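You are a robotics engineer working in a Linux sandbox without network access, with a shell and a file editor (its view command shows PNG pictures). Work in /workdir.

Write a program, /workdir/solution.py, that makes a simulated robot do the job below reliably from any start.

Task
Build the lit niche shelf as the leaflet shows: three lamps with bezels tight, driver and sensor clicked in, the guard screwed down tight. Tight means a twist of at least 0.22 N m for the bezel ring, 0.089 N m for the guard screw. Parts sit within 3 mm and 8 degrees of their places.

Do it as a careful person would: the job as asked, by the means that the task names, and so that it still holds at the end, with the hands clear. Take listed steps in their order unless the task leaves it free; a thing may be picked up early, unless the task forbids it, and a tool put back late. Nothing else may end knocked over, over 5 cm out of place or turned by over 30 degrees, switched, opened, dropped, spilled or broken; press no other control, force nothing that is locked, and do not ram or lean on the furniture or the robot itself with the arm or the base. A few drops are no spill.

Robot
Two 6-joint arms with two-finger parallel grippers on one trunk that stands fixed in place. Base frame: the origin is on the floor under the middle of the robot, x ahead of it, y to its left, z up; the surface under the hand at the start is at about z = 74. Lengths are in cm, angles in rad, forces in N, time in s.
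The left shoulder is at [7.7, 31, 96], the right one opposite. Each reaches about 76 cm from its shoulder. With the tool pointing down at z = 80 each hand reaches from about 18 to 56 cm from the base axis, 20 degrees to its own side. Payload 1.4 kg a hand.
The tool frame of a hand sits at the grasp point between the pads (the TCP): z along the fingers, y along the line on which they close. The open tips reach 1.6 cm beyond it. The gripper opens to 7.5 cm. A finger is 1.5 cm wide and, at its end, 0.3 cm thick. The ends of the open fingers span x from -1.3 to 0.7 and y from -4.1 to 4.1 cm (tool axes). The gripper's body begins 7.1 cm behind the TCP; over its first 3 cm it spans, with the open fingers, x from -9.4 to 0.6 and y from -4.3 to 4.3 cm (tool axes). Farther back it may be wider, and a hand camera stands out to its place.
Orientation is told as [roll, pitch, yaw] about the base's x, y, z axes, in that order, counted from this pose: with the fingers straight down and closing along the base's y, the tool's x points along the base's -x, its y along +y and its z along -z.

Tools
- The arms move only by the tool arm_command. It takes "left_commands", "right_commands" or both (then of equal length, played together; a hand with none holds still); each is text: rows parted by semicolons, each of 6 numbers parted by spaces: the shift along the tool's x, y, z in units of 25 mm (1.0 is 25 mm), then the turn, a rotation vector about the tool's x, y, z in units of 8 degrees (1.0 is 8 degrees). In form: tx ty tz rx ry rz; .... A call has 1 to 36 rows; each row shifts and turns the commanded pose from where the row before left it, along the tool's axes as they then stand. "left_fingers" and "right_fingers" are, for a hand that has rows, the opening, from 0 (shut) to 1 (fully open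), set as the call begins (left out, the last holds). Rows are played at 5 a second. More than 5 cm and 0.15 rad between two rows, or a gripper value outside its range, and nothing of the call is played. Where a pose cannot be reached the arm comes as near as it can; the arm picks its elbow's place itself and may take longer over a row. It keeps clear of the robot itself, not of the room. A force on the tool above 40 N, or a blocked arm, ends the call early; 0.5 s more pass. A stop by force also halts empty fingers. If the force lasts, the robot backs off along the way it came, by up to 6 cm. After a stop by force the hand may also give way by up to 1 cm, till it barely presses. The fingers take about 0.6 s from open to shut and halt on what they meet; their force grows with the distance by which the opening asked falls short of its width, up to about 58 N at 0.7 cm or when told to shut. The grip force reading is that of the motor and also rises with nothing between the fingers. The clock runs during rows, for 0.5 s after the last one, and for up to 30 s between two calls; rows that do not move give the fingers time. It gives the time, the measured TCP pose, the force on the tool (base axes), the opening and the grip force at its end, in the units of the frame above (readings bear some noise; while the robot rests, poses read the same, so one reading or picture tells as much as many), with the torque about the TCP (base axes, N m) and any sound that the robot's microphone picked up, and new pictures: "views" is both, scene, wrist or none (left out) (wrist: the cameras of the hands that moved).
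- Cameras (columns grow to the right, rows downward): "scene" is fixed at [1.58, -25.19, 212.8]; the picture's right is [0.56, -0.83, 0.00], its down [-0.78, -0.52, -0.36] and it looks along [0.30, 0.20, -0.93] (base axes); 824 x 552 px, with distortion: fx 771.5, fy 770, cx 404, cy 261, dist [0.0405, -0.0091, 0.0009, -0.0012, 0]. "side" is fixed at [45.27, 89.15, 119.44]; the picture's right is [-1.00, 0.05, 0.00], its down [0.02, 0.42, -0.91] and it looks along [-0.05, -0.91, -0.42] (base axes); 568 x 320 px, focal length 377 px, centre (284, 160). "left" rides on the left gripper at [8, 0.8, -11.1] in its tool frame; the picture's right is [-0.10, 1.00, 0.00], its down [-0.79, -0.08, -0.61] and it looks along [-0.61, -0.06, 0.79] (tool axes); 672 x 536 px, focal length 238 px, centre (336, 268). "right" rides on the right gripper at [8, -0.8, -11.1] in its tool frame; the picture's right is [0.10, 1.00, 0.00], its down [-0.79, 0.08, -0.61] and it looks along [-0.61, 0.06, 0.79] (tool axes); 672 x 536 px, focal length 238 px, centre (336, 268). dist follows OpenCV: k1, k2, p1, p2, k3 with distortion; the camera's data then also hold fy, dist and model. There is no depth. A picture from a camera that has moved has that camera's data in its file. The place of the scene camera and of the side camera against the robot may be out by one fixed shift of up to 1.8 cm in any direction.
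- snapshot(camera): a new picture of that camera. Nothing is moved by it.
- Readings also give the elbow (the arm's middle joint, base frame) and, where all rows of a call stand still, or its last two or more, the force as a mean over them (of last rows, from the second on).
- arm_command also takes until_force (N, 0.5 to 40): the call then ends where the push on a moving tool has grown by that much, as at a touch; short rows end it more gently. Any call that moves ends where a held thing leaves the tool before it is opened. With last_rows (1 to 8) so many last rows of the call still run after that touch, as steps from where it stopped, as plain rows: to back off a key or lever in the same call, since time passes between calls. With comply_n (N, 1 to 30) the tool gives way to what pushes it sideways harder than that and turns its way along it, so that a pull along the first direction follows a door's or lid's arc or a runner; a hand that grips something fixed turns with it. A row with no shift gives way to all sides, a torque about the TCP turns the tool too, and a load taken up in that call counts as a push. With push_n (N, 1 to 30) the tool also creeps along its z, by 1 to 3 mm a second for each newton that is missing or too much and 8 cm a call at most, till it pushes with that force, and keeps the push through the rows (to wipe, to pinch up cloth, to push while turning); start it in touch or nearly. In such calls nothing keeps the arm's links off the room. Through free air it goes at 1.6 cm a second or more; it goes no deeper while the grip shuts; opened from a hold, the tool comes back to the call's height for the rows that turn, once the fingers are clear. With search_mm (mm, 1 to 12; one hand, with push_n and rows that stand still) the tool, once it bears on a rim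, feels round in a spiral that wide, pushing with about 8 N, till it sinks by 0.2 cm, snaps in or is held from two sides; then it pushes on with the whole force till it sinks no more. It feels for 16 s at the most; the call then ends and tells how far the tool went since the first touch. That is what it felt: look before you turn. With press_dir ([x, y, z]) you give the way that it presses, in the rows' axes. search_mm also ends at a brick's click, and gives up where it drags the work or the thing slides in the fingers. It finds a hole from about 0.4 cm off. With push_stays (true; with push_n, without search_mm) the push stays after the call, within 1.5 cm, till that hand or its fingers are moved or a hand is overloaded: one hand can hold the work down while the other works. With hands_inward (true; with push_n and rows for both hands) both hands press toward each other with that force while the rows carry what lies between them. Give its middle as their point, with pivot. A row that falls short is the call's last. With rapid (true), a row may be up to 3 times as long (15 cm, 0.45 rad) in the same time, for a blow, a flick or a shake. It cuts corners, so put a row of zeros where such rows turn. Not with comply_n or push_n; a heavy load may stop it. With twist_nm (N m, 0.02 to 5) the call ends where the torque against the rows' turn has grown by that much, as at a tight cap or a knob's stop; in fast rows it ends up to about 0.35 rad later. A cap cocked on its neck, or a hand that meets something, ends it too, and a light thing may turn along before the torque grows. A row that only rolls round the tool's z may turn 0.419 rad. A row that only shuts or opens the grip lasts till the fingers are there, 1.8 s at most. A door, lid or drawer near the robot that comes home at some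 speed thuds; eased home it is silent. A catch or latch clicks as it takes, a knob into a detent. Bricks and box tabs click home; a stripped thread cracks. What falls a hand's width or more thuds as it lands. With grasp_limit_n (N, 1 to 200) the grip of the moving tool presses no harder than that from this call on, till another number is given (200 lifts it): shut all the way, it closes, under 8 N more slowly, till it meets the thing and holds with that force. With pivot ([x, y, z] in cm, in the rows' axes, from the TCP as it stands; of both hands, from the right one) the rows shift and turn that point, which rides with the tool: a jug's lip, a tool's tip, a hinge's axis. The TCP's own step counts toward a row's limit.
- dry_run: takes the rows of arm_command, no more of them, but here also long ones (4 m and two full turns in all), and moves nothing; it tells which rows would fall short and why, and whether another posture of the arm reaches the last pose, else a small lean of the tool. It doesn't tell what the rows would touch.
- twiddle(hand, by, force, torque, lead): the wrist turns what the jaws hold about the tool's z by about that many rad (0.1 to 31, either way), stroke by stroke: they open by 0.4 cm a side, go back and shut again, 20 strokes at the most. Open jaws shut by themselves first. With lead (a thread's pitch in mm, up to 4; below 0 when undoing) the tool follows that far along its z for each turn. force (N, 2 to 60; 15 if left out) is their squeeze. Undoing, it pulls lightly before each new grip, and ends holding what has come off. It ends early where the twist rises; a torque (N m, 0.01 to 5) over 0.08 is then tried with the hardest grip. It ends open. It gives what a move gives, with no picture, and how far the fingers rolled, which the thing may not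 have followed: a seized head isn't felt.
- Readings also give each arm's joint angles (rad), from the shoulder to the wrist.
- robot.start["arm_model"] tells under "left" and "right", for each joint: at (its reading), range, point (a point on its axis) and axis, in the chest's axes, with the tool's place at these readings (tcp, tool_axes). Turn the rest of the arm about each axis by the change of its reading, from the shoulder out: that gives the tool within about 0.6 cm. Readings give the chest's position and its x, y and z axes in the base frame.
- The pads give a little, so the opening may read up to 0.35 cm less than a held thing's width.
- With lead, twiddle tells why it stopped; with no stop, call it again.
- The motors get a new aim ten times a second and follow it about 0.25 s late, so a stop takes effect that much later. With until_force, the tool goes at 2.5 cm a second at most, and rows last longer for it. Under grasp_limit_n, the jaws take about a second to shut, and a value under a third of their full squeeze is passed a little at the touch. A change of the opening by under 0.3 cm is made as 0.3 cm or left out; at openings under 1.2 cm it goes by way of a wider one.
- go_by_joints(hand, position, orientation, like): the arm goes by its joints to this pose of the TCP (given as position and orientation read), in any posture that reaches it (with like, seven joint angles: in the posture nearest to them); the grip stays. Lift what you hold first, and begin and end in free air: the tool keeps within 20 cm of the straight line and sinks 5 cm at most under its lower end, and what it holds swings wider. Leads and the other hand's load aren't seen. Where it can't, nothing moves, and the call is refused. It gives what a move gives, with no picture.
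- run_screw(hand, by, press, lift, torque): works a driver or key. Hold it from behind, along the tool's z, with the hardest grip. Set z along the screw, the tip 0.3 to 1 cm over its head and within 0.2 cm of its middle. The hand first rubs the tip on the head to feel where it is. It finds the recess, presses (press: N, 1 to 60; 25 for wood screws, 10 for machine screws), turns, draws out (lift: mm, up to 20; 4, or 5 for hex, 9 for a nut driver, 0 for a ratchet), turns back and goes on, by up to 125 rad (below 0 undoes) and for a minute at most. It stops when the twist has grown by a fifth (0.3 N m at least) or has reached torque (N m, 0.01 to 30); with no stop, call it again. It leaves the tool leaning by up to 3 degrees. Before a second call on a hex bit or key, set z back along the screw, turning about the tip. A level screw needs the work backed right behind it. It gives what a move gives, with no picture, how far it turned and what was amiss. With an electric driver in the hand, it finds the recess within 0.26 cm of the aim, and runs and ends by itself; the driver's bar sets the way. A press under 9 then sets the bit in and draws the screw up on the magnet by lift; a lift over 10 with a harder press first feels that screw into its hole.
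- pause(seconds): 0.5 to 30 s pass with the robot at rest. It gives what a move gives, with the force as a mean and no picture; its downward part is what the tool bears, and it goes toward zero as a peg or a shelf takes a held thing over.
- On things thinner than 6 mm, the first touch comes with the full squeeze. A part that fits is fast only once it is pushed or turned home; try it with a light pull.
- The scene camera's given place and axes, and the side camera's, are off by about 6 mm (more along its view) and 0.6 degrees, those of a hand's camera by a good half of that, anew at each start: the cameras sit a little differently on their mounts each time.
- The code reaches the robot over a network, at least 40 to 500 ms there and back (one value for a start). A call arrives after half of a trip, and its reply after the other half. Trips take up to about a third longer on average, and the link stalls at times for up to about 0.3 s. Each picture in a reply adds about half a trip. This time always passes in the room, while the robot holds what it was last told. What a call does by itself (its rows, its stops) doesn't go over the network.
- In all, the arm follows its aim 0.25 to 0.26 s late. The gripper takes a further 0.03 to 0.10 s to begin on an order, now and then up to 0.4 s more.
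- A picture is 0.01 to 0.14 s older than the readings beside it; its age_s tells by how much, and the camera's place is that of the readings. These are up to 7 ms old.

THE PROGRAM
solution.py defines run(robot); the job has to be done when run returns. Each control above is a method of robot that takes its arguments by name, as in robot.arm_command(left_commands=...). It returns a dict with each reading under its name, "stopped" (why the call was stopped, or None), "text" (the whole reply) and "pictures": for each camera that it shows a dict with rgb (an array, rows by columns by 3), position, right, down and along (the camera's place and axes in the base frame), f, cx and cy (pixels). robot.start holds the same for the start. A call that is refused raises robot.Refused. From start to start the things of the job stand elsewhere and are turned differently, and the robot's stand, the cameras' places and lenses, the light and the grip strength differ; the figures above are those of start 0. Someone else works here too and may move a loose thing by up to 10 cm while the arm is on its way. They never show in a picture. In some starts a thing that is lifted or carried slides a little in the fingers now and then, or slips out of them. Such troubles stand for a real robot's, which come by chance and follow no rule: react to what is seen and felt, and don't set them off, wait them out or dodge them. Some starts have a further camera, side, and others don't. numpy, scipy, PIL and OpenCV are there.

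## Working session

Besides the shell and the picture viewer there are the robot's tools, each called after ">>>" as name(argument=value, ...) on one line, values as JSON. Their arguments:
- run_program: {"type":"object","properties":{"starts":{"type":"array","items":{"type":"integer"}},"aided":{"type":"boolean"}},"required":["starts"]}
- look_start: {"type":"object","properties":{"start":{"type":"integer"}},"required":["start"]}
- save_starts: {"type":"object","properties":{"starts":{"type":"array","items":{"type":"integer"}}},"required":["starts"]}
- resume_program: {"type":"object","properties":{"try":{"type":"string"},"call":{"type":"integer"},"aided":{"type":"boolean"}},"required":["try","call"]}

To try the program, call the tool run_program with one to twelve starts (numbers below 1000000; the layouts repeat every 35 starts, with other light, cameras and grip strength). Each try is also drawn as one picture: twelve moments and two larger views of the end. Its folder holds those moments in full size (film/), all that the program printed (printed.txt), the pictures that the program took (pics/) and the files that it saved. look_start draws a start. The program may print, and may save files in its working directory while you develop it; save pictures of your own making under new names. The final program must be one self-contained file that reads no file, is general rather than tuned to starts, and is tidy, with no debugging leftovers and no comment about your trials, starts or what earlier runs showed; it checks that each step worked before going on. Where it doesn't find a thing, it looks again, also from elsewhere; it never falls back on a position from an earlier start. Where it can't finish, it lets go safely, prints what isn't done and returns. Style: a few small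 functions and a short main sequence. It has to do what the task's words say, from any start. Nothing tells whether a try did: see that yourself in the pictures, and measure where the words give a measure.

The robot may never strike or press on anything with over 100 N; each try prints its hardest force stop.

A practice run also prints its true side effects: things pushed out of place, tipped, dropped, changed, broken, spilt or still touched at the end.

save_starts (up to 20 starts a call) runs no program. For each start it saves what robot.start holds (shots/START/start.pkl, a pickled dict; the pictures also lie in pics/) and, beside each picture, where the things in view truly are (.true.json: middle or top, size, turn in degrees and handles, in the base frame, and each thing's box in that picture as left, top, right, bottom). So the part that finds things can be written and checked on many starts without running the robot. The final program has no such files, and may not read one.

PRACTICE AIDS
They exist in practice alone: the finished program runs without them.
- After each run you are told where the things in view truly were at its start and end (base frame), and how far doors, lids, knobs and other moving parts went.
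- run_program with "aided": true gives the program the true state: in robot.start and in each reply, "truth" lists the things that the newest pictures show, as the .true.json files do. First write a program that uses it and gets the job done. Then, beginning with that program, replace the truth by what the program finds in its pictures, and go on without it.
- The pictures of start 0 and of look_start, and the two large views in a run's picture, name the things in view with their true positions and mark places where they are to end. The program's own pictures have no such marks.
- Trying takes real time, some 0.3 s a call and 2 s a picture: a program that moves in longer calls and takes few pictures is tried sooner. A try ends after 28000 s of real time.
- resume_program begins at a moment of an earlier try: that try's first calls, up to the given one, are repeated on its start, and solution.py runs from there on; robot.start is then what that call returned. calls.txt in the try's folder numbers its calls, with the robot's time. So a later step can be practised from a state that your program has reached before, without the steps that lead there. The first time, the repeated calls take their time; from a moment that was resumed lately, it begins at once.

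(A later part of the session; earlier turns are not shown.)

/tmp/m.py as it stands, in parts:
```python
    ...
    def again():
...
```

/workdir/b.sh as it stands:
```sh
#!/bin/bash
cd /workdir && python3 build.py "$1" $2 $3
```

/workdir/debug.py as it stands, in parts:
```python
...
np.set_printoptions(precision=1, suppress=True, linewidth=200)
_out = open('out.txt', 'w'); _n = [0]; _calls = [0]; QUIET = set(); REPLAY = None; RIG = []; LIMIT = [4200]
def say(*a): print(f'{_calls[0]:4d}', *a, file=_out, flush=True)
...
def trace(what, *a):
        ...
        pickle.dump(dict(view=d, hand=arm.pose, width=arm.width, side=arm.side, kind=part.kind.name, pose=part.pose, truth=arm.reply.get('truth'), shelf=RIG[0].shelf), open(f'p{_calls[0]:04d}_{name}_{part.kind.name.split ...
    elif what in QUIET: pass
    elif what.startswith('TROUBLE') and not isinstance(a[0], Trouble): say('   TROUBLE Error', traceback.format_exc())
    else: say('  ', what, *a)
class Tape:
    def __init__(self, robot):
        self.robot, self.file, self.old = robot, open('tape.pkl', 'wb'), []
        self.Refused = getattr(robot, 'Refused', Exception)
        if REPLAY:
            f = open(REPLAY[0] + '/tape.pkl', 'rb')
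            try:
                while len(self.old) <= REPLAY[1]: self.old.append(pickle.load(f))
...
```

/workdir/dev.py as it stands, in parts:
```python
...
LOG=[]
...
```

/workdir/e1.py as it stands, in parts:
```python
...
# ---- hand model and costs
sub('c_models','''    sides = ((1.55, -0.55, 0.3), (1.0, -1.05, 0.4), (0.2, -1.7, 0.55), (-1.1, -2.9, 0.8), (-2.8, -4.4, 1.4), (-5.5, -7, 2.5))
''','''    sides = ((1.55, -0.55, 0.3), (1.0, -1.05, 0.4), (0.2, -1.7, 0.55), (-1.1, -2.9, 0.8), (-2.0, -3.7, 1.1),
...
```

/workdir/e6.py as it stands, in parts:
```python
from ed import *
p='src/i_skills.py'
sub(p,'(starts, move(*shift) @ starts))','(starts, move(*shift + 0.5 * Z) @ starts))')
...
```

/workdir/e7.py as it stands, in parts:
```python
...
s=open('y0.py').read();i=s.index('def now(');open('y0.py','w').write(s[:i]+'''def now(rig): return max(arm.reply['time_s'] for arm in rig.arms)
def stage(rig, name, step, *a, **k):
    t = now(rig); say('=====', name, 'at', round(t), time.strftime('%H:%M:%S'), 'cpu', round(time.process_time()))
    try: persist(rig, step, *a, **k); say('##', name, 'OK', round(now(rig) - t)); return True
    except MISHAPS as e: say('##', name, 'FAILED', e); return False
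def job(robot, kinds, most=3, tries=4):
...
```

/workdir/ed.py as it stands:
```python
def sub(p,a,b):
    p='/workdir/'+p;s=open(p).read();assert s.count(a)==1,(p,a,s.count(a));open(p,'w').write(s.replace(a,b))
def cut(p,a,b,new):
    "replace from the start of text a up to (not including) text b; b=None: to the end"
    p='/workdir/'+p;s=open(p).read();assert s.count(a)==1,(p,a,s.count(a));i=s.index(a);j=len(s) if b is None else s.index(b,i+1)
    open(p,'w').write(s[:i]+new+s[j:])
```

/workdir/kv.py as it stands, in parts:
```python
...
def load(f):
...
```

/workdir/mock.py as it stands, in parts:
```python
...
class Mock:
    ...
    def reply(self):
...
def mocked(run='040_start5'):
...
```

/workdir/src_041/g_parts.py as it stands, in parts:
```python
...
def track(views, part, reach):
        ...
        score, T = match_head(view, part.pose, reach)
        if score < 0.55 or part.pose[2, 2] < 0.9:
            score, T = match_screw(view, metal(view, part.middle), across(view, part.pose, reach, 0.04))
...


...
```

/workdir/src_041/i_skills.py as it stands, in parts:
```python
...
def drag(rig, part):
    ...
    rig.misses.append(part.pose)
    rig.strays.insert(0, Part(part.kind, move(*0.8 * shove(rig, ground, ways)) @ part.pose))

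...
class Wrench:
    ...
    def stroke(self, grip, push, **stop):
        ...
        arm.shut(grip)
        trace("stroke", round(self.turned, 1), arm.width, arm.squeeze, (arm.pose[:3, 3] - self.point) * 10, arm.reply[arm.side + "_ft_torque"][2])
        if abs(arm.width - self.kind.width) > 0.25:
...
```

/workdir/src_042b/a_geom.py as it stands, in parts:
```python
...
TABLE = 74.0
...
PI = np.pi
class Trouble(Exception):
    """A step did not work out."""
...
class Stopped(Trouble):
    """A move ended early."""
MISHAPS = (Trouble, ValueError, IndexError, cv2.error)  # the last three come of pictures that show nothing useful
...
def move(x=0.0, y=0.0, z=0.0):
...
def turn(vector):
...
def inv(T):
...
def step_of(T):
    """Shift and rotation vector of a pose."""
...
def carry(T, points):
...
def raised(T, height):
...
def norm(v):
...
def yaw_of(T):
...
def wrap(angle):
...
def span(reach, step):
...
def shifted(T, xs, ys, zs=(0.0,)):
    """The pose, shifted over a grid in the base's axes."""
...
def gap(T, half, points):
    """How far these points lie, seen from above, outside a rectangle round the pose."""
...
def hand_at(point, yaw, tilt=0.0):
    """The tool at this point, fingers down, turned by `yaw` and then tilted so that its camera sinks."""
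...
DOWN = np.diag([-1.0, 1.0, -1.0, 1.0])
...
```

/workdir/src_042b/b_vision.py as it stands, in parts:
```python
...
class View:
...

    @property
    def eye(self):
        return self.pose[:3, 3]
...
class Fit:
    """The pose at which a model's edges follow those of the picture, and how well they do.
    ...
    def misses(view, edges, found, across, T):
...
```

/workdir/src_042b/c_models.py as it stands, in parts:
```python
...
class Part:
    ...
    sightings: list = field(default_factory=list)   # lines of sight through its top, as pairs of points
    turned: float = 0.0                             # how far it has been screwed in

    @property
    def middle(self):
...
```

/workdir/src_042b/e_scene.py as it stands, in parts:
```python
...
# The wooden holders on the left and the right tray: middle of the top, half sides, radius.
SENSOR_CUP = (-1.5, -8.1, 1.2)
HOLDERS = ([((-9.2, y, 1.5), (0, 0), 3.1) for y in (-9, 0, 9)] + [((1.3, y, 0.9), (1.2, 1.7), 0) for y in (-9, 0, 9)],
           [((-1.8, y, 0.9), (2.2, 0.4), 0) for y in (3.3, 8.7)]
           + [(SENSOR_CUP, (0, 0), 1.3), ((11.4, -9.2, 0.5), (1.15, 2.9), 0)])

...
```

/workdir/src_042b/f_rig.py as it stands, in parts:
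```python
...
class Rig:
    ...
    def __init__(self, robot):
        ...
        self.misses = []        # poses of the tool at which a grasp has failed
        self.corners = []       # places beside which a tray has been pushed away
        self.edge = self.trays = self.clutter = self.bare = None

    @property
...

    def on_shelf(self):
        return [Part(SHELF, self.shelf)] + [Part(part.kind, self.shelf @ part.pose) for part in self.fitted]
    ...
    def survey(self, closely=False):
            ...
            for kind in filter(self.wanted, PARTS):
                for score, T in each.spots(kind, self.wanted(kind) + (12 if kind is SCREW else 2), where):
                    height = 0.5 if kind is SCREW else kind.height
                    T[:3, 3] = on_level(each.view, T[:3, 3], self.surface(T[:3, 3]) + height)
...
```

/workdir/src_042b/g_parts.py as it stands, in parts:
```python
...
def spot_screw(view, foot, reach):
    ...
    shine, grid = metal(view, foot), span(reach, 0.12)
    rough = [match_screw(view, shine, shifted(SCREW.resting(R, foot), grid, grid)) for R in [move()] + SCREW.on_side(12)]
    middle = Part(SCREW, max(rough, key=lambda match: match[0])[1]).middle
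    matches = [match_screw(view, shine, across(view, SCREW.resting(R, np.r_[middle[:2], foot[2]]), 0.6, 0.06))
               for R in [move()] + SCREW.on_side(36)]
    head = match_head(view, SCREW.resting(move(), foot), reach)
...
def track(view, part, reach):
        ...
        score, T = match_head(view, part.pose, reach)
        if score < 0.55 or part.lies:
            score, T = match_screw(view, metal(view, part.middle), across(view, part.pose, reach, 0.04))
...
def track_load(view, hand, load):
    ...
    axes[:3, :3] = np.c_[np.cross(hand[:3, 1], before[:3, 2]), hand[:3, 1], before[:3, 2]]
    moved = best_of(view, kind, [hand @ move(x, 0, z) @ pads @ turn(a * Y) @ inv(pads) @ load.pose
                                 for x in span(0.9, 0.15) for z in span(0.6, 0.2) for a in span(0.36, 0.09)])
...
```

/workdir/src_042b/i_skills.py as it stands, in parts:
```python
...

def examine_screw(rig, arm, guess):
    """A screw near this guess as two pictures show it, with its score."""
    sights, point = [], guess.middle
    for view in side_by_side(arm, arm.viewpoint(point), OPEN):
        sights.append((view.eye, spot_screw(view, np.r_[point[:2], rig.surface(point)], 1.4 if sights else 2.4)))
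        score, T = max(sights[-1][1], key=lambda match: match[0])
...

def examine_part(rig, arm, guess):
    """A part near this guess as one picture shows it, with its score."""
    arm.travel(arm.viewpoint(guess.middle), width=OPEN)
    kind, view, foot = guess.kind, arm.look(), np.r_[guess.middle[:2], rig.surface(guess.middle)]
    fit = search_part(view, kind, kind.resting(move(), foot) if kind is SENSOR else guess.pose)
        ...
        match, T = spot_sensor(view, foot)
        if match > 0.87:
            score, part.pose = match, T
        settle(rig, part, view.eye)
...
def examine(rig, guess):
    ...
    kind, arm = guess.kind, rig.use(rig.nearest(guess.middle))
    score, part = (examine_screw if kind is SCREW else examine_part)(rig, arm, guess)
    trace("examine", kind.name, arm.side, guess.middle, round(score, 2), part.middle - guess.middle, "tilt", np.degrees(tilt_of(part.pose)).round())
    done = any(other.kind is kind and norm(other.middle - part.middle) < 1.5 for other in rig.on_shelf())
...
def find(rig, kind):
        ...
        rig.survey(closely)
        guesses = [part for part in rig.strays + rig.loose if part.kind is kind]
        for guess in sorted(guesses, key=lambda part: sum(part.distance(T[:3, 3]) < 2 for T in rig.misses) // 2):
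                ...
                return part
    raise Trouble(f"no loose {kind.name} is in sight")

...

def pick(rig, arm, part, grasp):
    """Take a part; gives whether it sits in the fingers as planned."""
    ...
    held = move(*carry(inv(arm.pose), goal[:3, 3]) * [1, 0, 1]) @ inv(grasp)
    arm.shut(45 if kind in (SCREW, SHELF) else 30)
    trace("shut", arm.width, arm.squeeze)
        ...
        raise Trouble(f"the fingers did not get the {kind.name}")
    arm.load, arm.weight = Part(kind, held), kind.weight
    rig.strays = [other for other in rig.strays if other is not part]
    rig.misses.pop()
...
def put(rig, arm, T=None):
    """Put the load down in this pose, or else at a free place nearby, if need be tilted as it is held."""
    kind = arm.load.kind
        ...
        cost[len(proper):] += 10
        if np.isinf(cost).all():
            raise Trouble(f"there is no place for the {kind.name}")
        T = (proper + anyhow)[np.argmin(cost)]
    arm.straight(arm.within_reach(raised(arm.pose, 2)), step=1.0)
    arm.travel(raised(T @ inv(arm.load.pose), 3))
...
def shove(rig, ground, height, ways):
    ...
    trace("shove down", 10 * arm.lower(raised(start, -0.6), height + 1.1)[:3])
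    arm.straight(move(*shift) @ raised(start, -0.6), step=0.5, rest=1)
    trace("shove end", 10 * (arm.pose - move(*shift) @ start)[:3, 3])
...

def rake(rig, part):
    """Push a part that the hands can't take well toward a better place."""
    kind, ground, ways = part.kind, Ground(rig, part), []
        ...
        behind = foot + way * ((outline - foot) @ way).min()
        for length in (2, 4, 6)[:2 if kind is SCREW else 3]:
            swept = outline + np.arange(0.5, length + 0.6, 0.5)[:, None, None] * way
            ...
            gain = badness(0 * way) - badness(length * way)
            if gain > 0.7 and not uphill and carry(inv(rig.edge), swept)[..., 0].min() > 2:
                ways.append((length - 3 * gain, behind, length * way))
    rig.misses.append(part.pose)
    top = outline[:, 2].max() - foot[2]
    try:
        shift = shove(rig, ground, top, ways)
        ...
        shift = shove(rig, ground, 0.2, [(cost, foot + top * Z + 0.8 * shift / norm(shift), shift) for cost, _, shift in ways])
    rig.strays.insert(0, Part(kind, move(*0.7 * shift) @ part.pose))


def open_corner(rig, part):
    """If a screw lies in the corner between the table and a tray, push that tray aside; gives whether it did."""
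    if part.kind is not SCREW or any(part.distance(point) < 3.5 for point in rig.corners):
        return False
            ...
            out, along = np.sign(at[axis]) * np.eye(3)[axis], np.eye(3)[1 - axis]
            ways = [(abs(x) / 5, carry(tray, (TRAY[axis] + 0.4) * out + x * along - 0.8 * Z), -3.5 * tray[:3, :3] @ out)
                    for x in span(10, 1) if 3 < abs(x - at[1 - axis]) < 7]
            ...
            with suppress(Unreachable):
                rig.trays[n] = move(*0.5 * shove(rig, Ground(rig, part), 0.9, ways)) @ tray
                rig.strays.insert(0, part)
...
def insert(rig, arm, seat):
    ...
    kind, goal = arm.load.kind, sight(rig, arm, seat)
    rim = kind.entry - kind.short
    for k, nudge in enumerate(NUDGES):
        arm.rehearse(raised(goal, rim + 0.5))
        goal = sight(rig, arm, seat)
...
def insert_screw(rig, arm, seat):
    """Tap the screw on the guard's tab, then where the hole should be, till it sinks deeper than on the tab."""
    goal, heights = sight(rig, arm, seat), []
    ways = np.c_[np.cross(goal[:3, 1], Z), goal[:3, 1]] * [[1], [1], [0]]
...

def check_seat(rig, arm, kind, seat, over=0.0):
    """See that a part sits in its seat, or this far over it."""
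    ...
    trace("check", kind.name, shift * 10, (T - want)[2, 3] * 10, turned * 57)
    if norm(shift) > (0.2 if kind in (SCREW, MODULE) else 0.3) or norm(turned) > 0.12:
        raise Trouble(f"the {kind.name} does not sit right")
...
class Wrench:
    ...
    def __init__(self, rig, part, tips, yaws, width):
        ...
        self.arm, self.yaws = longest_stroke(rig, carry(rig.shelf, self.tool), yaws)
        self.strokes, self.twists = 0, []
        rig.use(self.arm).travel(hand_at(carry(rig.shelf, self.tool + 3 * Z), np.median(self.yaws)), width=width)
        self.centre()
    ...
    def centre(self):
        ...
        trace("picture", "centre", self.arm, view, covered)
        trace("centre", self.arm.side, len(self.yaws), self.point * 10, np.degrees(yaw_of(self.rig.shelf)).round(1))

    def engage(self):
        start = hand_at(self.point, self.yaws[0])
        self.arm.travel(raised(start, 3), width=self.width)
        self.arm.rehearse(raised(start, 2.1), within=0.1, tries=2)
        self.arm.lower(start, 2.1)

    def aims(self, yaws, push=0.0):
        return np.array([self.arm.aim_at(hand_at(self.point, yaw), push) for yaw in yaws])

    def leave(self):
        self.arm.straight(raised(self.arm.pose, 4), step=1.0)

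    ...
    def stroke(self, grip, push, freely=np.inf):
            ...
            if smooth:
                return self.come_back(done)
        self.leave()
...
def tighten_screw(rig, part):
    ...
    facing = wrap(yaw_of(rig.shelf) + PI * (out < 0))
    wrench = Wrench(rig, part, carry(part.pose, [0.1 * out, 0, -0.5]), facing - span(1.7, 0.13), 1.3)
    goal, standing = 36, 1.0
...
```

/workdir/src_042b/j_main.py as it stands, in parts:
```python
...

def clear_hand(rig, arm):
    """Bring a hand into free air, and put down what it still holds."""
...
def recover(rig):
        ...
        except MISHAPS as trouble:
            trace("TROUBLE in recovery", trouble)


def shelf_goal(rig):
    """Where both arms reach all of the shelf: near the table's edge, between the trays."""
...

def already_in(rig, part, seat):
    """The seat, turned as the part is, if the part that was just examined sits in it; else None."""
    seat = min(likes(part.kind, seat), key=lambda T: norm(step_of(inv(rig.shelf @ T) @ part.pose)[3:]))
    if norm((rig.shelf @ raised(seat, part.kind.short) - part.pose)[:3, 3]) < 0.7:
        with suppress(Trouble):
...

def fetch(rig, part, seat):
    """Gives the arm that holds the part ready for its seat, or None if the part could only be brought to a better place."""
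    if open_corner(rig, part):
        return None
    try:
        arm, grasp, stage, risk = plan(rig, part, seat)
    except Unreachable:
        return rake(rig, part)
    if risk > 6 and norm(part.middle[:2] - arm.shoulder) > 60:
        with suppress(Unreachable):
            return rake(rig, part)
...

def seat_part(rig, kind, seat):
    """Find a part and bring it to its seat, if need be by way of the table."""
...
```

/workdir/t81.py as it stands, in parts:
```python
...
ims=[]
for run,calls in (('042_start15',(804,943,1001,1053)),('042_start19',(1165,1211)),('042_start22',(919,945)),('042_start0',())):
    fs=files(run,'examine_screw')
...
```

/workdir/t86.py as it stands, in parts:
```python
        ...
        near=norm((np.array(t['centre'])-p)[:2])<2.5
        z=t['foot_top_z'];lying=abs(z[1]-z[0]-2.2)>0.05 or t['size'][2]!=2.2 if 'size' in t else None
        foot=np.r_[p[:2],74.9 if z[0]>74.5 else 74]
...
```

```bash
cd /workdir; sed -i "s#p='/workdir/'+p;#p='/workdir/'+(p if '.' in p else 'src/'+p+'.py');#" ed.py; cat >> e1.py <<'E'
sub('c_models','''    turned: float = 0.0                             # how far it has been screwed in
''','''    turned: float = 0.0                             # how far it has been screwed in
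    fast: bool = False                              # whether it has clicked in or is tight
''')
sub('e_scene','''SENSOR_CUP = (-1.5, -8.1, 1.2)
''','''SENSOR_CUP, SCREW_BLOCK = (-1.5, -8.1, 1.2), (11.4, -9.2, 0.5)
''')
sub('e_scene','((11.4, -9.2, 0.5), (1.15','(SCREW_BLOCK, (1.15')
# ---- rig
sub('f_rig','''        self.corners = []       # places beside which a tray has been pushed away
''','''        self.corners = []       # places beside which a tray has been pushed away
        self.troubles = 0       # how often the present step has gone wrong
''')
sub('f_rig','''    def on_shelf(self):''','''    def seated(self, kind, seat):
        return next((part for part in self.fitted if part.kind is kind and part.distance(seat[:3, 3]) == 0), None)

    def missed(self, part):
        """How often the hands have failed where this part lies."""
        return sum(part.distance(T[:3, 3]) < 1.5 for T in self.misses)

    def on_shelf(self):''')
sub('f_rig','''                for score, T in each.spots(kind, self.wanted(kind) + (12 if kind is SCREW else 2), where):
''','''                spots = each.spots(kind, self.wanted(kind) + (12 if kind is SCREW else 2), where)
                if kind.leans and kind is not BEZEL and not closely:    # one that leans may show as just a pale blob
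                    blob = [(PALE, 0, 0.7 * kind.radius), (SHADED, kind.radius + 1.2, kind.radius + 1.8)]
                    spots += [(score / 8, T) for score, T in each.spots(kind, 10, where, blob) if score > 0.45]
                for score, T in spots:
''')
# ---- parts
sub('g_parts','''    rough = [match_screw(view, shine, shifted(SCREW.resting(R, foot), grid, grid)) for R in [move()] + SCREW.on_side(12)]
''','''    standing = [move(), turn(PI * Y)]
    rough = [match_screw(view, shine, shifted(SCREW.resting(R, foot), grid, grid)) for R in standing + SCREW.on_side(12)]
''')
sub('g_parts','''for R in [move()] + SCREW.on_side(36)]''','''for R in standing + SCREW.on_side(36)]''')
sub('g_parts','''        if score < 0.55 or part.lies:''','''        if score < 0.55 or part.pose[2, 2] < 0.9:''')
cut('g_parts','''    moved = best_of(view, kind, [hand @ move(x, 0, z)''',None,'''    tips = kind is not DIFFUSER     # its plain rim doesn't tell its tilt
    moved = best_of(view, kind, [hand @ move(x, 0, z) @ pads @ turn(a * Y) @ inv(pads) @ load.pose
                                 for x in span(0.9, 0.15) for z in span(0.6, 0.2) for a in span(0.36 * tips, 0.09)])
    still, slid = (Fit(view, kind.edges, T, [0.3, 0.06, deep, roll, tip, twist], (3, 2, 2), axes=axes, scale=scale)
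                   for T, deep, roll, tip in ((before, 0.06, 0.012, 0.008), (moved, 0.15, 0.05, 0.02 + 0.08 * tips)))
    sight = (view.eye - before[:3, 3]) / norm(view.eye - before[:3, 3])
    mirrored = not any(kind.half) and slid.pose[:3, 2] @ before[:3, 2] < (slid.pose[:3, 2] @ sight) * (before[:3, 2] @ sight)
    fit = slid if slid.score > 1.1 * still.score + 3 and slid.share > 0.55 and not mirrored else still
    trace("load", fit is slid, round(fit.share, 2), fit.count, step_of(inv(pads) @ inv(hand) @ fit.pose @ inv(load.pose) @ pads) * [10, 10, 10, 57, 57, 57])
    if fit.share < 0.45 and tips:
        raise Trouble(f"the {kind.name} has moved in the fingers")
    return inv(hand) @ fit.pose if fit.share > 0.45 else load.pose
''')
# ---- skills
sub('i_skills','''def examine_screw(rig, arm, guess):''','''def examine_screw(rig, arm, guess, place):''')
sub('i_skills','''side_by_side(arm, arm.viewpoint(point), OPEN):''','''side_by_side(arm, place, OPEN):''')
sub('i_skills','''1.4 if sights else 2.4)''','''1.4 if sights else 3.0)''')
sub('i_skills','''def examine_part(rig, arm, guess):''','''def examine_part(rig, arm, guess, place):''')
sub('i_skills','''    arm.travel(arm.viewpoint(guess.middle), width=OPEN)
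''','''    arm.travel(place, width=OPEN)
''')
sub('i_skills','''        if match > 0.87:
''','''        if match > (0.72 if score < 0.66 else 0.9):
''')
sub('i_skills','''    score, part = (examine_screw if kind is SCREW else examine_part)(rig, arm, guess)
''','''    place = arm.viewpoint(guess.middle, (0, 0.5, -0.5)[rig.troubles % 3])
    score, part = (examine_screw if kind is SCREW else examine_part)(rig, arm, guess, place)
''')
cut('i_skills','''        guesses = [part for part in rig.strays + rig.loose if''','''    raise Trouble(f"no loose''','''        guesses = [part for part in rig.strays[:4] + rig.loose if part.kind is kind]
        for guess in sorted(guesses, key=lambda part: rig.missed(part) // 3):
            if part := examine(rig, guess):
                rig.strays = [other for other in rig.strays if other.distance(part.middle) > 5]
                return part
''')
cut('i_skills','''def pick(rig, arm, part, grasp):''','''    arm.shut(45 if''','''def touch_down(arm, part, grasp):
    """Lower the open fingers on what a screw lies on. That height tells where on the line of sight the screw is."""
    sight = part.pose[:3, 3] - np.mean([eye for eye, _ in part.sightings], 0)
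    for _ in range(4):
        arm.lower(raised(part.pose @ grasp, -0.65), 1.5)
        rise = carry(arm.pose, hand_points(arm.width))[:, 2].min() - carry(part.pose, SCREW.outline())[:, 2].min()
        shift = sight * rise / sight[2]
        part.pose = move(*shift) @ part.pose
        trace("touch", 10 * shift, 10 * (arm.pose - part.pose @ grasp)[:3, 3])
        if norm((arm.pose - part.pose @ grasp)[:2, 3]) < 0.22 and rise > -0.35:
            return
        if abs(part.middle[2] - TABLE - 2) > 3:
            break
    raise Trouble("the fingers met something beside the guard screw")


def reach_down(arm, part, grasp):
    """Lower the open fingers round a part that stands free."""
    goal = part.pose @ grasp
    miss = arm.lower(goal, part.kind.depth + 0.7)
    trace("lowered", miss * [10, 10, 10, 57, 57, 57])
    if miss[2] > 0.2:
        arm.send([arm.aim_at(raised(goal, -min(miss[2], 0.5)))], rest=1)
    if (arm.pose - goal)[2, 3] > 0.5:
        raise Trouble(f"the fingers met something beside the {part.kind.name}")


def pick(rig, arm, part, grasp):
    """Take a part; gives whether it sits in the fingers as planned."""
    kind, grazing = part.kind, part.kind is SCREW and part.pose[2, 2] < 0.9
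    rig.misses.append(part.pose @ grasp)
    rig.strays = [part] * (kind is not SHELF) + rig.strays
    approach(rig, rig.use(arm), part, grasp)
    (touch_down if grazing else reach_down)(arm, part, grasp)
    held = move(*carry(inv(arm.pose), (part.pose @ grasp)[:3, 3]) * [1, 0, 1]) @ inv(grasp)
''')
sub('i_skills','''    arm.load, arm.weight = Part(kind, held), kind.weight
''','''    arm.load, arm.weight, arm.origin = Part(kind, held), kind.weight, arm.pose
''')
sub('i_skills','''    """Put the load down in this pose, or else at a free place nearby, if need be tilted as it is held."""''',
'''    """Put the load down in this pose, or else at a free place nearby, if need be tilted as it is held or where it lay."""''')
sub('i_skills','''        if np.isinf(cost).all():
            raise Trouble(f"there is no place for the {kind.name}")
        T = (proper + anyhow)[np.argmin(cost)]
''','''        T = (proper + anyhow + [raised(arm.origin @ arm.load.pose, 0.3)])[np.argmin(np.r_[cost, 25])]
''')
cut('i_skills','''    arm.straight(move(*shift) @ raised(start, -0.6), step=0.5, rest=1)''','''def rake(''','''    way, short, beyond = shift / norm(shift), 0, 0
    for _ in range(4):      # the soft arm falls short by more, the heavier the thing is
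        beyond = min(beyond + short, 4.5)
        arm.straight(move(*shift + beyond * way) @ raised(start, -0.6 - 0.12 * beyond), step=0.5, rest=1)
        short = norm(shift) - (arm.pose - start)[:3, 3] @ way
        trace("shove end", round(beyond, 1), 10 * (arm.pose - move(*shift) @ start)[:3, 3], arm.reply[arm.side + "_contact_force"])
        if short < 0.8:
            break
    arm.straight(arm.within_reach(raised(arm.pose, 3), 0.05))
    return shift - (short + 0.8) * way


''')
sub('i_skills','''def rake(rig, part):
    """Push a part that the hands can't take well toward a better place."""''','''def rake(rig, part, topple=False):
    """Push a part that the hands can't take well toward a better place, or push it high up so that it falls over."""''')
sub('i_skills','''        for length in (2, 4, 6)[:2 if kind is SCREW else 3]:''','''        for length in [2.5] if topple else [2, 4, 6]:''')
sub('i_skills','''            if gain > 0.7 and not uphill and carry(inv(rig.edge), swept)[..., 0].min() > 2:
                ways.append((length - 3 * gain, behind, length * way))
''','''            if (gain > 0.7 or topple) and not uphill and carry(inv(rig.edge), swept)[..., 0].min() > 2:
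                ways.append((length - 3 * gain, behind + 1.5 * topple * Z, length * way))
''')
sub('i_skills','''    top = outline[:, 2].max() - foot[2]
''','''    top = outline[:, 2].max() - foot[2] - topple
''')
sub('i_skills','''    rig.strays.insert(0, Part(kind, move(*0.7 * shift) @ part.pose))
''','''    rig.strays[:0] = [Part(kind, move(*share * shift) @ part.pose) for share in (0.8, 0.2)]
''')
sub('i_skills','''    if part.kind is not SCREW or any(part.distance(point) < 3.5 for point in rig.corners):''','''    if part.kind is not SCREW or any(part.distance(point) < 3.5 for point in rig.corners):''')
sub('i_skills','''-3.5 * tray[:3, :3] @ out)''','''-2.6 * tray[:3, :3] @ out)''')
sub('i_skills','''move(*0.5 * shove(''','''move(*0.8 * shove(''')
sub('i_skills','''    rim = kind.entry - kind.short
    for k, nudge in enumerate(NUDGES):
''','''    rim, planned = kind.entry - kind.short, arm.pose
    for k, nudge in enumerate(NUDGES):
        if norm(step_of(inv(planned) @ goal)[3:5]) > 0.33:
            raise Trouble(f"the {kind.name} has tipped in the fingers")
''')
cut('i_skills','''    goal, heights = sight(rig, arm, seat), []''','''def check_seat(''','''    goal, on_tab = sight(rig, arm, seat), []
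    ways = np.c_[np.cross(goal[:3, 1], Z), goal[:3, 1]] * [[1], [1], [0]]
    for nudge in np.array([[0, 0.45], *NUDGES, [0, -0.45], [0, 0], [0.26, 0], [-0.26, 0]]):
        arm.rehearse(raised(move(*ways @ nudge) @ goal, 0.9), tries=2)
        goal = sight(rig, arm, seat)
        arm.lower(raised(move(*ways @ nudge) @ goal, -0.5), 1.4)
        height = off_seat(arm, sight(rig, arm, seat))[0]
        trace("side", arm, raised(move(*ways @ nudge) @ goal, -0.5), ways[:, 1], len(on_tab) == 0 or height < min(max(on_tab) - 0.13, 0.5))
        if abs(nudge[1]) > 0.4:
            on_tab.append(height)
        elif height < min(max(on_tab) - 0.13, 0.5):
            return
    raise Trouble("the guard screw does not go in")


''')
sub('i_skills','''or norm(turned) > 0.12:''','''or norm(turned) > (0.3 if kind is SENSOR else 0.12):''')
sub('i_skills','''        self.strokes, self.twists = 0, []
''','''        self.strokes, self.twists, self.shelf = 0, [], rig.shelf
''')
sub('i_skills','''np.degrees(yaw_of(self.rig.shelf)).round(1))
''','''np.degrees(yaw_of(self.rig.shelf)).round(1))
        if self.part.kind is SCREW and abs(yaw_of(inv(self.shelf) @ self.rig.shelf)) > 0.15:
            raise Trouble("the shelf has turned")
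''')
cut('i_skills','''    def engage(self):''','''    def aims(self''','''    def engage(self):
        """Come down round the part."""
        start = hand_at(self.point, self.yaws[0])
        self.arm.travel(raised(start, 3), width=self.width)
        for _ in range(3):
            self.arm.rehearse(raised(start, 2.1), within=0.1, tries=2)
            if self.arm.lower(start, 2.1)[2] < 0.55:
                return
        raise Trouble(f"the fingers do not come down round the {self.part.kind.name}")

''')
sub('i_skills','''    @property
    def tight(self):''','''    def hop_back(self, done):
        """The same by way of the air, where there is no room to roll the open fingers."""
        arm, hands = self.arm, [hand_at(self.point, yaw) for yaw in self.yaws[done::-1]]
        arm.send([arm.aim_at(T) for T in [raised(hands[0], z) for z in (1, 2, 2.6)] + [raised(T, 2.6) for T in hands]])
        miss = arm.lower(hands[-1], 2.1)
        trace("    hop", miss[:3] * 10)
        if miss[2] > 0.55 or norm(miss[:2]) > 0.3:
            raise Stopped("the fingers do not come back round the part")
        arm.bias[:2] = np.clip(arm.bias[:2] - 0.5 * miss[:2], -0.4, 0.4)

    @property
    def tight(self):''')
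sub('i_skills','''                return self.come_back(done)''','''                return self.hop_back(done) if kind is SCREW else self.come_back(done)''')
sub('i_skills','''facing - span(1.7, 0.13), 1.3)''','''facing - span(1.7, 0.13), 1.35)''')
# ---- the job
sub('j_main','''            trace("TROUBLE in recovery", trouble)
''','''            trace("TROUBLE in recovery", trouble)
    if any(arm.holds for arm in rig.arms):
        raise Trouble("a part could not be put down")
''')
sub('j_main','''    if norm((rig.shelf @ raised(seat, part.kind.short) - part.pose)[:3, 3]) < 0.7:''','''    if norm((rig.shelf @ raised(seat, part.kind.short) - part.pose)[:3, 3] * [1, 1, part.kind is not SCREW]) < 0.7:''')
sub('j_main','''        return None
    try:
''','''        return None
    if part.kind is SCREW and not part.lies and rig.surface(part.middle) < SHELF_TOP and rig.missed(part) % 3 < 2:
        if gap(rig.trays[1] @ move(*SCREW_BLOCK), (1.5, 3.2), part.middle) > 0:
            with suppress(Unreachable):
                return rake(rig, part, topple=True)     # from above, one can't tell which of its ends is up
    try:
''')
cut('j_main','''def seat_part(rig, kind, seat):''',None,'''def still_seated(rig, part):
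    """Look whether a part that isn't fast has stayed in its seat. If not, it counts as loose again."""
    kind, pose = part.kind, rig.shelf @ part.pose
    arm = rig.use(rig.nearest(pose[:3, 3]))
    arm.travel(arm.viewpoint(pose[:3, 3]), width=OPEN)
    rig.sight_shelf(arm, arm.look(), Part(kind, pose))
    with suppress(Trouble):
        check_seat(rig, arm, kind, part.pose, kind.short * max(1 - part.turned / 18, 0))
        return True
    rig.fitted.remove(part)
    rig.strays.insert(0, Part(kind, pose))
    return False


def seat_part(rig, kind, seat):
    """Find a part and bring it to its seat, if need be by way of the table."""
    beneath = [part for part in rig.fitted if part.distance(seat[:3, 3]) < 1 and not part.fast][-1:]
    for _ in range(14):
        part = find(rig, kind)
        if rig.troubles and beneath and part.distance(carry(rig.shelf, seat[:3, 3])) > 5:
            if not still_seated(rig, beneath.pop()):
                return
        pose = already_in(rig, part, seat)
        if pose is None and (arm := fetch(rig, part, rig.shelf @ seat)):
            pose = install(rig, arm, seat)
        if pose is not None:
            return rig.fitted.append(Part(kind, pose))
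    raise Trouble(f"the {kind.name} can't be taken the right way up")


def fasten(rig, part):
    """Screw or click a seated part home."""
    if rig.troubles and part.turned < 5 and not still_seated(rig, part):
        return
    {BEZEL: tighten_bezel, SCREW: tighten_screw}.get(part.kind, click_in)(rig, part)
    part.fast = True


def steps_left(rig):
    """What remains to be done, in the leaflet's order, each with its name. Both screws go in before they are tightened."""
    steps, last = [], []
    for kind in PARTS:
        for seat in kind.seats:
            part = rig.seated(kind, seat)
            if part is None:
                steps.append((f"seating a {kind.name}", seat_part, kind, seat))
            if kind.short and not (part and part.fast):
                (last if kind is SCREW else steps).append((f"fastening a {kind.name}", fasten, part))
    return steps + last


def persist(rig, step, *arguments):
    """Do a step, trying again after trouble."""
    for rig.troubles in range(TRIES):
        try:
            return step(rig, *arguments)
        except MISHAPS as trouble:
            trace("TROUBLE", trouble)
            last = trouble
            recover(rig)
    raise Trouble(last)


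def build(rig):
    persist(rig, Rig.calibrate)
    persist(rig, move_shelf)
    for _ in range(2 * len(steps_left(rig))):
        for _, step, *arguments in steps_left(rig)[:1]:
            persist(rig, step, *arguments)


def run(robot):
    rig = Rig(robot)
    trace("rig", rig)
    try:
        build(rig)
    except MISHAPS as trouble:
        print("Stopped:", trouble)
    for arm in rig.arms:
        with suppress(*MISHAPS):
            if arm.load:
                clear_hand(rig, arm)
            arm.park()
    if steps_left(rig):
        print("Not done:", ", ".join(name for name, *_ in steps_left(rig)))
''')
sub('j_main','''def clear_hand(rig, arm):''','''TRIES = 12


def clear_hand(rig, arm):''')
E
python3 e1.py; cat build.py; cat mock.py t62.py | head -80; grep -n "def span" -A4 src/a_geom.py
```

```text
# build.py MAIN [run_folder call]: development build, optionally replaying a tape up to a call
import glob,sys
src=''.join(open(f).read() for f in sorted(glob.glob('/workdir/src/[a-x]_*.py')))
tail="""

_run = run
def run(robot):
    try: _run(Tape(robot))
    except Exception:
        say(traceback.format_exc()); print('EXC')
"""
if len(sys.argv)>2: tail+=f"REPLAY = ({glob.glob('/workdir/runs/'+sys.argv[2]+'*')[0]!r}, {int(sys.argv[3])})\n"
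open('/workdir/solution.py','w').write(src+open('/workdir/debug.py').read()+'\n\n'+open(sys.argv[1]).read()+tail)
compile(open('/workdir/solution.py').read(),'s','exec')
from data import *
class Mock:
    """ideal arms without contacts; pictures are stale"""
    Refused=KeyError
    def __init__(self,played,rig):
        self.start=played.start;self.r=dict(rig.arms[0].reply);self.t=0
        self.cmd={a.side:forward(a.aim,a.sign) for a in rig.arms};self.w={s:7.5 for s in SIDES};self.thing=0;self.rows=0
    def reply(self):
        r=dict(self.r,stopped=None,text='',pictures=self.start['pictures'],time_s=self.t)
        for s,T in self.cmd.items():
            r[s+'_position']=T[:3,3];r[s+'_orientation']=Rotation.from_matrix((T@DOWN)[:3,:3]).as_euler('xyz');r[s+'_width']=max(self.w[s],self.thing);r[s+'_grasp_force']=50
        return r
    def arm_command(self,**a):
        assert 1<=a.get('grasp_limit_n',1)<=200
        for s in SIDES:
            if s+'_commands' in a:
                rows=a[s+'_commands'].split(';');assert len(rows)<=36 and rows[0]
                for row in rows:
                    v=np.array(row.split(),float)*np.repeat([2.5,np.radians(8)],3);assert norm(v[:3])<5 and norm(v[3:])<.15
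                    self.cmd[s]=self.cmd[s]@pose_of(v);self.t+=.2
                self.t+=.7
                if s+'_fingers' in a: self.w[s]=7.5*a[s+'_fingers']
        return self.reply()
    def go_by_joints(self,hand,position,orientation):
        M=move(*position);M[:3,:3]=Rotation.from_euler('xyz',orientation).as_matrix();self.cmd[hand]=M@DOWN;self.t+=1;return self.reply()
    def snapshot(self,camera): return self.reply()
def mocked(run='040_start5'):
    r=Played(run);rig=Rig(r);rig.calibrate();m=Mock(r,rig);rig.robot=m
    for a in rig.arms: a.robot=m
    rig.survey();rig.sight_shelf=lambda *a:rig.shelf
    return rig,m
from mock import *
import time
rig,m=mocked('041_start15')
print([T[:2,3] for T in rig.trays]);rig.put_shelf(move(36,0,0)@turn(PI/2*Z),1,1)
np.set_printoptions(precision=1)
def show(*names): 
    for l in LOG:
        if l[0] in names: print(*l)
    LOG.clear()
for kind,p in ((DIFFUSER,[80.1,27.8,74]),(DIFFUSER,[78,35,74]),(DIFFUSER,[75,30,74]),(DIFFUSER,[73,30,74]),(DIFFUSER,[71.5,30,74]),(SCREW,[78,-25,74]),(SCREW,[76,-40,74]),(SCREW,[74,-30,74]),(SCREW,[71,-30,74])):
    part=Part(kind,kind.resting(kind.on_side(5)[1] if kind.lying else move(),np.array(p,float)));t=time.time()
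    print('--',kind.name,p)
    try: plan(rig,part,rig.shelf@kind.seats[0])
    except Trouble as e: pass
    try: rake(rig,part)
    except Trouble as e: print(e)
    show('plan','shove');print(round(time.time()-t,1))
for p in ([0,-13.25],[15.05,3],[-5,13.25]):
    part=Part(SCREW,SCREW.resting(SCREW.on_side(4)[0],carry(rig.trays[1],[*p,-.9])));print(open_corner(rig,part));show('shove')
m.thing=.8;t=m.t;tighten_screw(rig,Part(SCREW,SCREW.seats[0]));print(m.t-t);show('standing')
m.thing=5.6
try: tighten_bezel(rig,Part(BEZEL,BEZEL.seats[0]))
except Trouble as e: print(e,m.t-t)
103:def span(reach, step):
104-    n = round(reach / step)
105-    return np.arange(-n, n + 1) * step
106-
107-
```

```bash
cd /workdir; cat > e2.py <<'E'
from ed import *
cut('j_main','''def already_in(rig, part, seat):''','''def fetch(''','''def sits(rig, kind, seat, over):
    """Whether a part sits in its seat, or this far over it. A screw is looked at from straight above."""
    point = carry(rig.shelf, seat[:3, 3] + over * Z)
    arm = rig.nearest(point)
    place = arm.viewpoint(point)
    if kind is SCREW:
        places = np.array([hand_at(point + 4.5 * Z, yaw, -0.57) for yaw in span(PI, PI / 12)])
        cost = np.array([costs(each, Ground(rig), places, OPEN) for each in rig.arms])
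        arm, place = rig.arms[np.argmin(cost.min(1))], places[np.argmin(cost.min(0))]
    rig.use(arm).travel(place, width=OPEN)
    rig.sight_shelf(arm, arm.look(), Part(kind, rig.shelf @ seat))
    with suppress(Trouble):
        check_seat(rig, arm, kind, seat, over)
        return True
    return False


def already_in(rig, part, seat):
    """The seat, turned as the part is, if the part that was just examined sits in it; else None."""
    kind = part.kind
    seat = min(likes(kind, seat), key=lambda T: norm(step_of(inv(rig.shelf @ T) @ part.pose)[3:]))
    away = norm((rig.shelf @ raised(seat, kind.short) - part.pose)[:3, 3] * [1, 1, kind is not SCREW])
    return seat if away < (1.2 if kind is SCREW else 0.7) and sits(rig, kind, seat, kind.short) else None


''')
cut('j_main','''    kind, pose = part.kind, rig.shelf @ part.pose''','''def seat_part(''','''    if sits(rig, part.kind, part.pose, part.kind.short):
        return True
    rig.fitted.remove(part)
    rig.strays.insert(0, Part(part.kind, rig.shelf @ part.pose))
    return False


''')
sub('j_main','''if part.distance(seat[:3, 3]) < 1 and not part.fast][-1:]''','''if part.distance(seat[:3, 3]) < 2 and not part.fast and rig.wanted(SCREW) == 2][-1:]''')
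sub('debug.py','''    elif what in QUIET: pass
''','''    elif what in QUIET: pass
    elif what == 'rig': RIG.append(a[0])
    elif what == 'side':
        arm, T, way, go = a
        if go and SIDE[0]:
            p0 = arm.pose[:3, 3]
            arm.send([arm.aim_at(move(*way * s) @ T) for s in (.25, .5, .75, 1.0)], rest=1)
            say('   side', np.array([(arm.pose[:3, 3] - p0) @ way * 10, (arm.pose[2, 3] - p0[2]) * 10]))
            arm.send([arm.aim_at(move(*way * s) @ T) for s in (.5, 0)], rest=1)
''')
sub('debug.py','LIMIT = [4200]','LIMIT = [5500]; SIDE = [False]')
E
python3 e2.py
cat > y0.py <<'E'
def now(rig): return max(arm.reply['time_s'] for arm in rig.arms)
_persist = persist
def persist(rig, step, *a):
    name = step.__name__ if not a else (a[0].name if isinstance(a[0], Kind) else 'fix-' + a[0].kind.name.split()[-1]).split()[-1]
    if a and isinstance(a[0], Kind): name += str([T is a[1] for T in a[0].seats].index(True))
    t = now(rig); say('=====', name, 'at', round(t), time.strftime('%H:%M:%S'), 'cpu', round(time.process_time()))
    try: _persist(rig, step, *a); say('##', name, 'OK', round(now(rig) - t))
    except MISHAPS as e: say('##', name, 'FAILED', e); raise
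E
cp y0.py y5.py; cat y0.py > y6.py; cat >> y6.py <<'E'
SIDE[0] = True; LIMIT[0] = 3300; TRIES = 6
_steps = steps_left
def steps_left(rig): return [s for s in _steps(rig) if 'guard' in s[0] or 'driver' in s[0]]
def twist_test(rig, part, tag, grips):
    out = np.sign(part.pose[0, 3] - POCKET[0]); facing = wrap(yaw_of(rig.shelf) + PI * (out < 0))
    w = Wrench(rig, part, carry(part.pose, [0.1 * out, 0, -0.5]), facing - span(1.7, 0.13)[6:], 1.35); arm = w.arm
    if tag == 'run':
        for _ in range(2): w.stroke(45, 2)
    for grip, thr in grips:
        arm.shut(grip); sq = arm.squeeze; y0 = yaw_of(arm.pose @ DOWN); tq = arm.reply[arm.side + '_ft_torque'][2]; lag = (arm.q - arm.aim)[5]; res = 'free'
        try: arm.send(w.aims(w.yaws[0] - 0.04 * np.arange(1, 25), 2), twist_nm=thr)
        except Stopped as e: res = 'STOP'
        yaw = yaw_of(arm.pose @ DOWN); part.turned += wrap(y0 - yaw)
        say('   TWIST', tag, thr, res, 'grip', sq, arm.width, 'turned %.2f' % wrap(y0 - yaw), 'tq', tq, arm.reply[arm.side + '_ft_torque'][2], 'lag %.0f %.0f' % (1e3 * lag, 1e3 * (arm.q - arm.aim)[5]))
        arm.send(w.aims([yaw, yaw]), width=w.width)
        try: w.hop_back(int(np.argmin(abs(wrap(w.yaws - yaw)))))
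        except Stopped: w.leave(); w.engage()
    w.leave()
_tighten = tighten_screw
def tighten_screw(rig, part):
    first = not any(p.fast for p in rig.fitted if p.kind is SCREW)
    if first and part.turned == 0: twist_test(rig, part, 'run', [(45, t) for t in (.04, .07, .1)])
    _tighten(rig, part)
    if first:
        with suppress(Trouble): twist_test(rig, part, 'tight', [(45, t) for t in (.07, .1, .13, .17, .22)] + [(56, .13), (56, .17)])
_move = move_shelf
def move_shelf(rig):
    _move(rig)
    if getattr(rig, 'tried', 0): return
    rig.tried = 1; rng = np.random.default_rng(int(rig.shelf[0, 3] * 1000)); gone = []
    for i in range(7):
        try:
            rig.strays = [p for p in rig.strays if all(p.distance(g) > 2 for g in gone)]
            part = find(rig, MODULE)
            if any(part.distance(g) < 2 for g in gone): break
            arm, grasp, _, _ = plan(rig, part, None); pick(rig, arm, part, grasp)
            g = Ground(rig, part); z = (TABLE, TRAY_TOP)[i % 2]
            ps = [p for p in g.free_places(MODULE, np.array([42, 35]), 40) if p[2] == z and p[1] > 10]
            if not ps and z > TABLE: ps = [part.middle * [1, 1, 0] + z * Z] if rig.surface(part.middle) == z else [carry(rig.trays[0], [-3.5, 4.5, 0])]
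            tilt = rng.choice([0, 0.08]); held = arm.pose @ arm.load.pose
            Ts = np.array([MODULE.resting(R, p) for p in ps[:5] for R in MODULE.on_side(12, tilt)])
            c = costs(arm, g, Ts @ inv(arm.load.pose), 5.8); T = Ts[np.argmin(c)]
            if np.isinf(c.min()): put(rig, arm); continue
            put(rig, arm, T); arm.look()
            t = min((x for x in arm.reply['truth'] if 'module' in x['name']), key=lambda x: norm(np.array(x['centre']) - T[:3, 3]))
            say('   MODULE', z, tilt, T[:2, 3], t['foot_top_z'])
            if t['foot_top_z'][1] < z + 2: gone.append(T[:3, 3]); rig.misses += [T] * 9
        except Trouble as e: say('   TROUBLE exp', e); recover(rig)
E
./b.sh y6.py; cat dev.py | head -20; cat > t62.py <<'E'
from mock import *
import time
rig,m=mocked('042_start15')
rig.put_shelf(move(36,0,0)@turn(PI/2*Z),1,1)
np.set_printoptions(precision=1)
def show(*names): 
    for l in LOG:
        if l[0] in names: print(*l)
    LOG.clear()
print([(p.kind.name[-6:],p.middle[:2].round().tolist()) for p in rig.loose if p.kind is MODULE])
for kind,p in ((DIFFUSER,[78,35,74]),(SCREW,[78,-25,74]),(SCREW,[74,-30,74]),(SCREW,[71,-30,74]),(SCREW,[68,-30,74]),(SCREW,[50,-50,74])):
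    part=Part(kind,kind.resting(kind.on_side(5)[1] if kind.lying else move(),np.array(p,float)));t=time.time()
    print('--',kind.name,p)
    try: a,g,s,r=plan(rig,part,rig.shelf@kind.seats[0])
    except Trouble as e: a=None
    try: rake(rig,part)
    except Trouble as e: print(e)
    if a and kind is SCREW:
        part.sightings=[(part.middle+[-10,0,8],0)]
        try: a.travel(raised(part.pose@g,3));touch_down(a,part,g)
        except Trouble as e: print(e)
    show('plan','shove');print(round(time.time()-t,1))
rake(rig,Part(SCREW,SCREW.resting(move(),np.array([50,-50,74.]))),True);show('shove','shove end')
for p in ([0,-13.25],):
    part=Part(SCREW,SCREW.resting(SCREW.on_side(4)[0],carry(rig.trays[1],[*p,-.9])));print(open_corner(rig,part));show('shove')
m.thing=.8;t=m.t;tighten_screw(rig,Part(SCREW,SCREW.seats[0]));print(m.t-t);show('standing')
print(sits(rig,SCREW,SCREW.seats[0],1),sits(rig,SCREW,SCREW.seats[1],1),sits(rig,BEZEL,BEZEL.seats[1],.4),[s[0] for s in steps_left(rig)][-6:])
E
python3 t62.py 2>&1 | cut -c1-200
```

```text
# offline helpers: exec the sources
import glob,pickle,sys,json
for _f in sorted(glob.glob('/workdir/src/[a-x]_*.py')): exec(compile(open(_f).read(),_f,'exec'))
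from mont import mont
from truth import things,start
np.set_printoptions(precision=3,suppress=True,linewidth=190)
def overlay(view,E,T,agrees=None,s=3,pad=12,size=None):
    u=view.project(carry(T,E[:,:3]));H,W=view.rgb.shape[:2]
    x0,y0=np.clip(u.min(0)-pad,0,[W-20,H-20]).astype(int);x1,y1=np.clip(u.max(0)+pad,[x0+20,y0+20],[W,H]).astype(int)
    if size: s=size/max(x1-x0,y1-y0)
    im=cv2.resize(view.rgb[y0:y1,x0:x1,::-1],None,fx=s,fy=s,interpolation=cv2.INTER_CUBIC)
    for i,v in enumerate(u):
        c=(0,255,0) if agrees is None or agrees[i] else (0,0,255)
        if abs(v).max()<3000: cv2.circle(im,tuple(np.round(((v-[x0,y0]+.5)*s-.5)*16).astype(int)),14,c,-1,cv2.LINE_AA,4)
    return im
def label(im,t):
    im=np.ascontiguousarray(im);cv2.putText(im,t,(2,12),0,.42,(0,0,0),3);cv2.putText(im,t,(2,12),0,.42,(0,255,255),1);return im

LOG=[]
def trace(*a): LOG.append(a)
[('module', [43.0, 24.0]), ('module', [36.0, 24.0]), ('module', [46.0, 44.0]), ('module', [43.0, -31.0]), ('module', [44.0, -23.0]), ('module', [82.0, 20.0]), ('module', [44.0, -28.0]), ('module', [55
-- diffuser [78, 35, 74]
plan diffuser [78.  35.  75.2] tilt 0.0 left direct inf best inf take inf hand tilt 36.0 None
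shove left [78.4 39.2 75.1] [-1.8 -4.4  0. ] -1.1 tilt 61.0 lean 49.0
1.2
-- guard screw [78, -25, 74]
plan guard screw [ 78.3 -24.2  74.5] tilt 80.0 left direct inf best inf take inf hand tilt 148.0 None
shove right [ 79.9 -24.2  75. ] [-6.7 -0.9  0. ] -6.7 tilt 61.0 lean -61.0
1.5
-- guard screw [74, -30, 74]
the fingers met something beside the guard screw
plan guard screw [ 74.3 -29.2  74.5] tilt 80.0 right direct inf best 17.9 take 6.3 hand tilt 48.0 (array([ 39.8, -34.8,  75.4]), np.float64(80.0))
shove right [ 75.4 -29.9  75.4] [-6.7  0.9  0. ] -15.6 tilt 46.0 lean -38.0
1.8
-- guard screw [71, -30, 74]
the fingers met something beside the guard screw
plan guard screw [ 71.3 -29.2  74.5] tilt 80.0 right direct inf best 16.2 take 5.4 hand tilt 42.0 (array([ 39.8, -34.8,  75.4]), np.float64(80.0))
shove right [ 72.4 -30.6  75.4] [-6.7  0.9  0. ] -10.4 tilt 46.0 lean 0.0
1.6
-- guard screw [68, -30, 74]
the fingers met something beside the guard screw
plan guard screw [ 68.3 -29.2  74.5] tilt 80.0 right direct inf best 16.1 take 5.2 hand tilt 42.0 (array([ 39.8, -34.8,  75.4]), np.float64(80.0))
shove right [ 69.5 -30.6  75.4] [-4.8  0.6  0. ] -6.7 tilt 46.0 lean 0.0
1.6
-- guard screw [50, -50, 74]
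the fingers met something beside the guard screw
plan guard screw [ 50.3 -49.2  74.5] tilt 80.0 right direct 4.5 best 4.5 take 2.6 hand tilt 44.0 None
shove right [ 48.3 -51.4  75.5] [2.2 1.7 0. ] -3.6 tilt 0.0 lean 0.0
0.9
shove right [ 48.4 -51.5  77. ] [2.6 2.  0. ] -3.1 tilt 0.0 lean 0.0
shove end 0 [-0.6 -1.1 -6. ] [-0.1, 0.0, 0.1]
True
shove right [ 49.4 -45.8  75.6] [0.  3.4 0. ] 1.2 tilt 0.0 lean 0.0
357.99999999999113
standing -4.986976715977818 -4.999955861948138
False False False ['fastening a plug-in driver', 'seating a driver guard', 'seating a guard screw', 'seating a guard screw', 'fastening a guard screw', 'fastening a guard screw']
```

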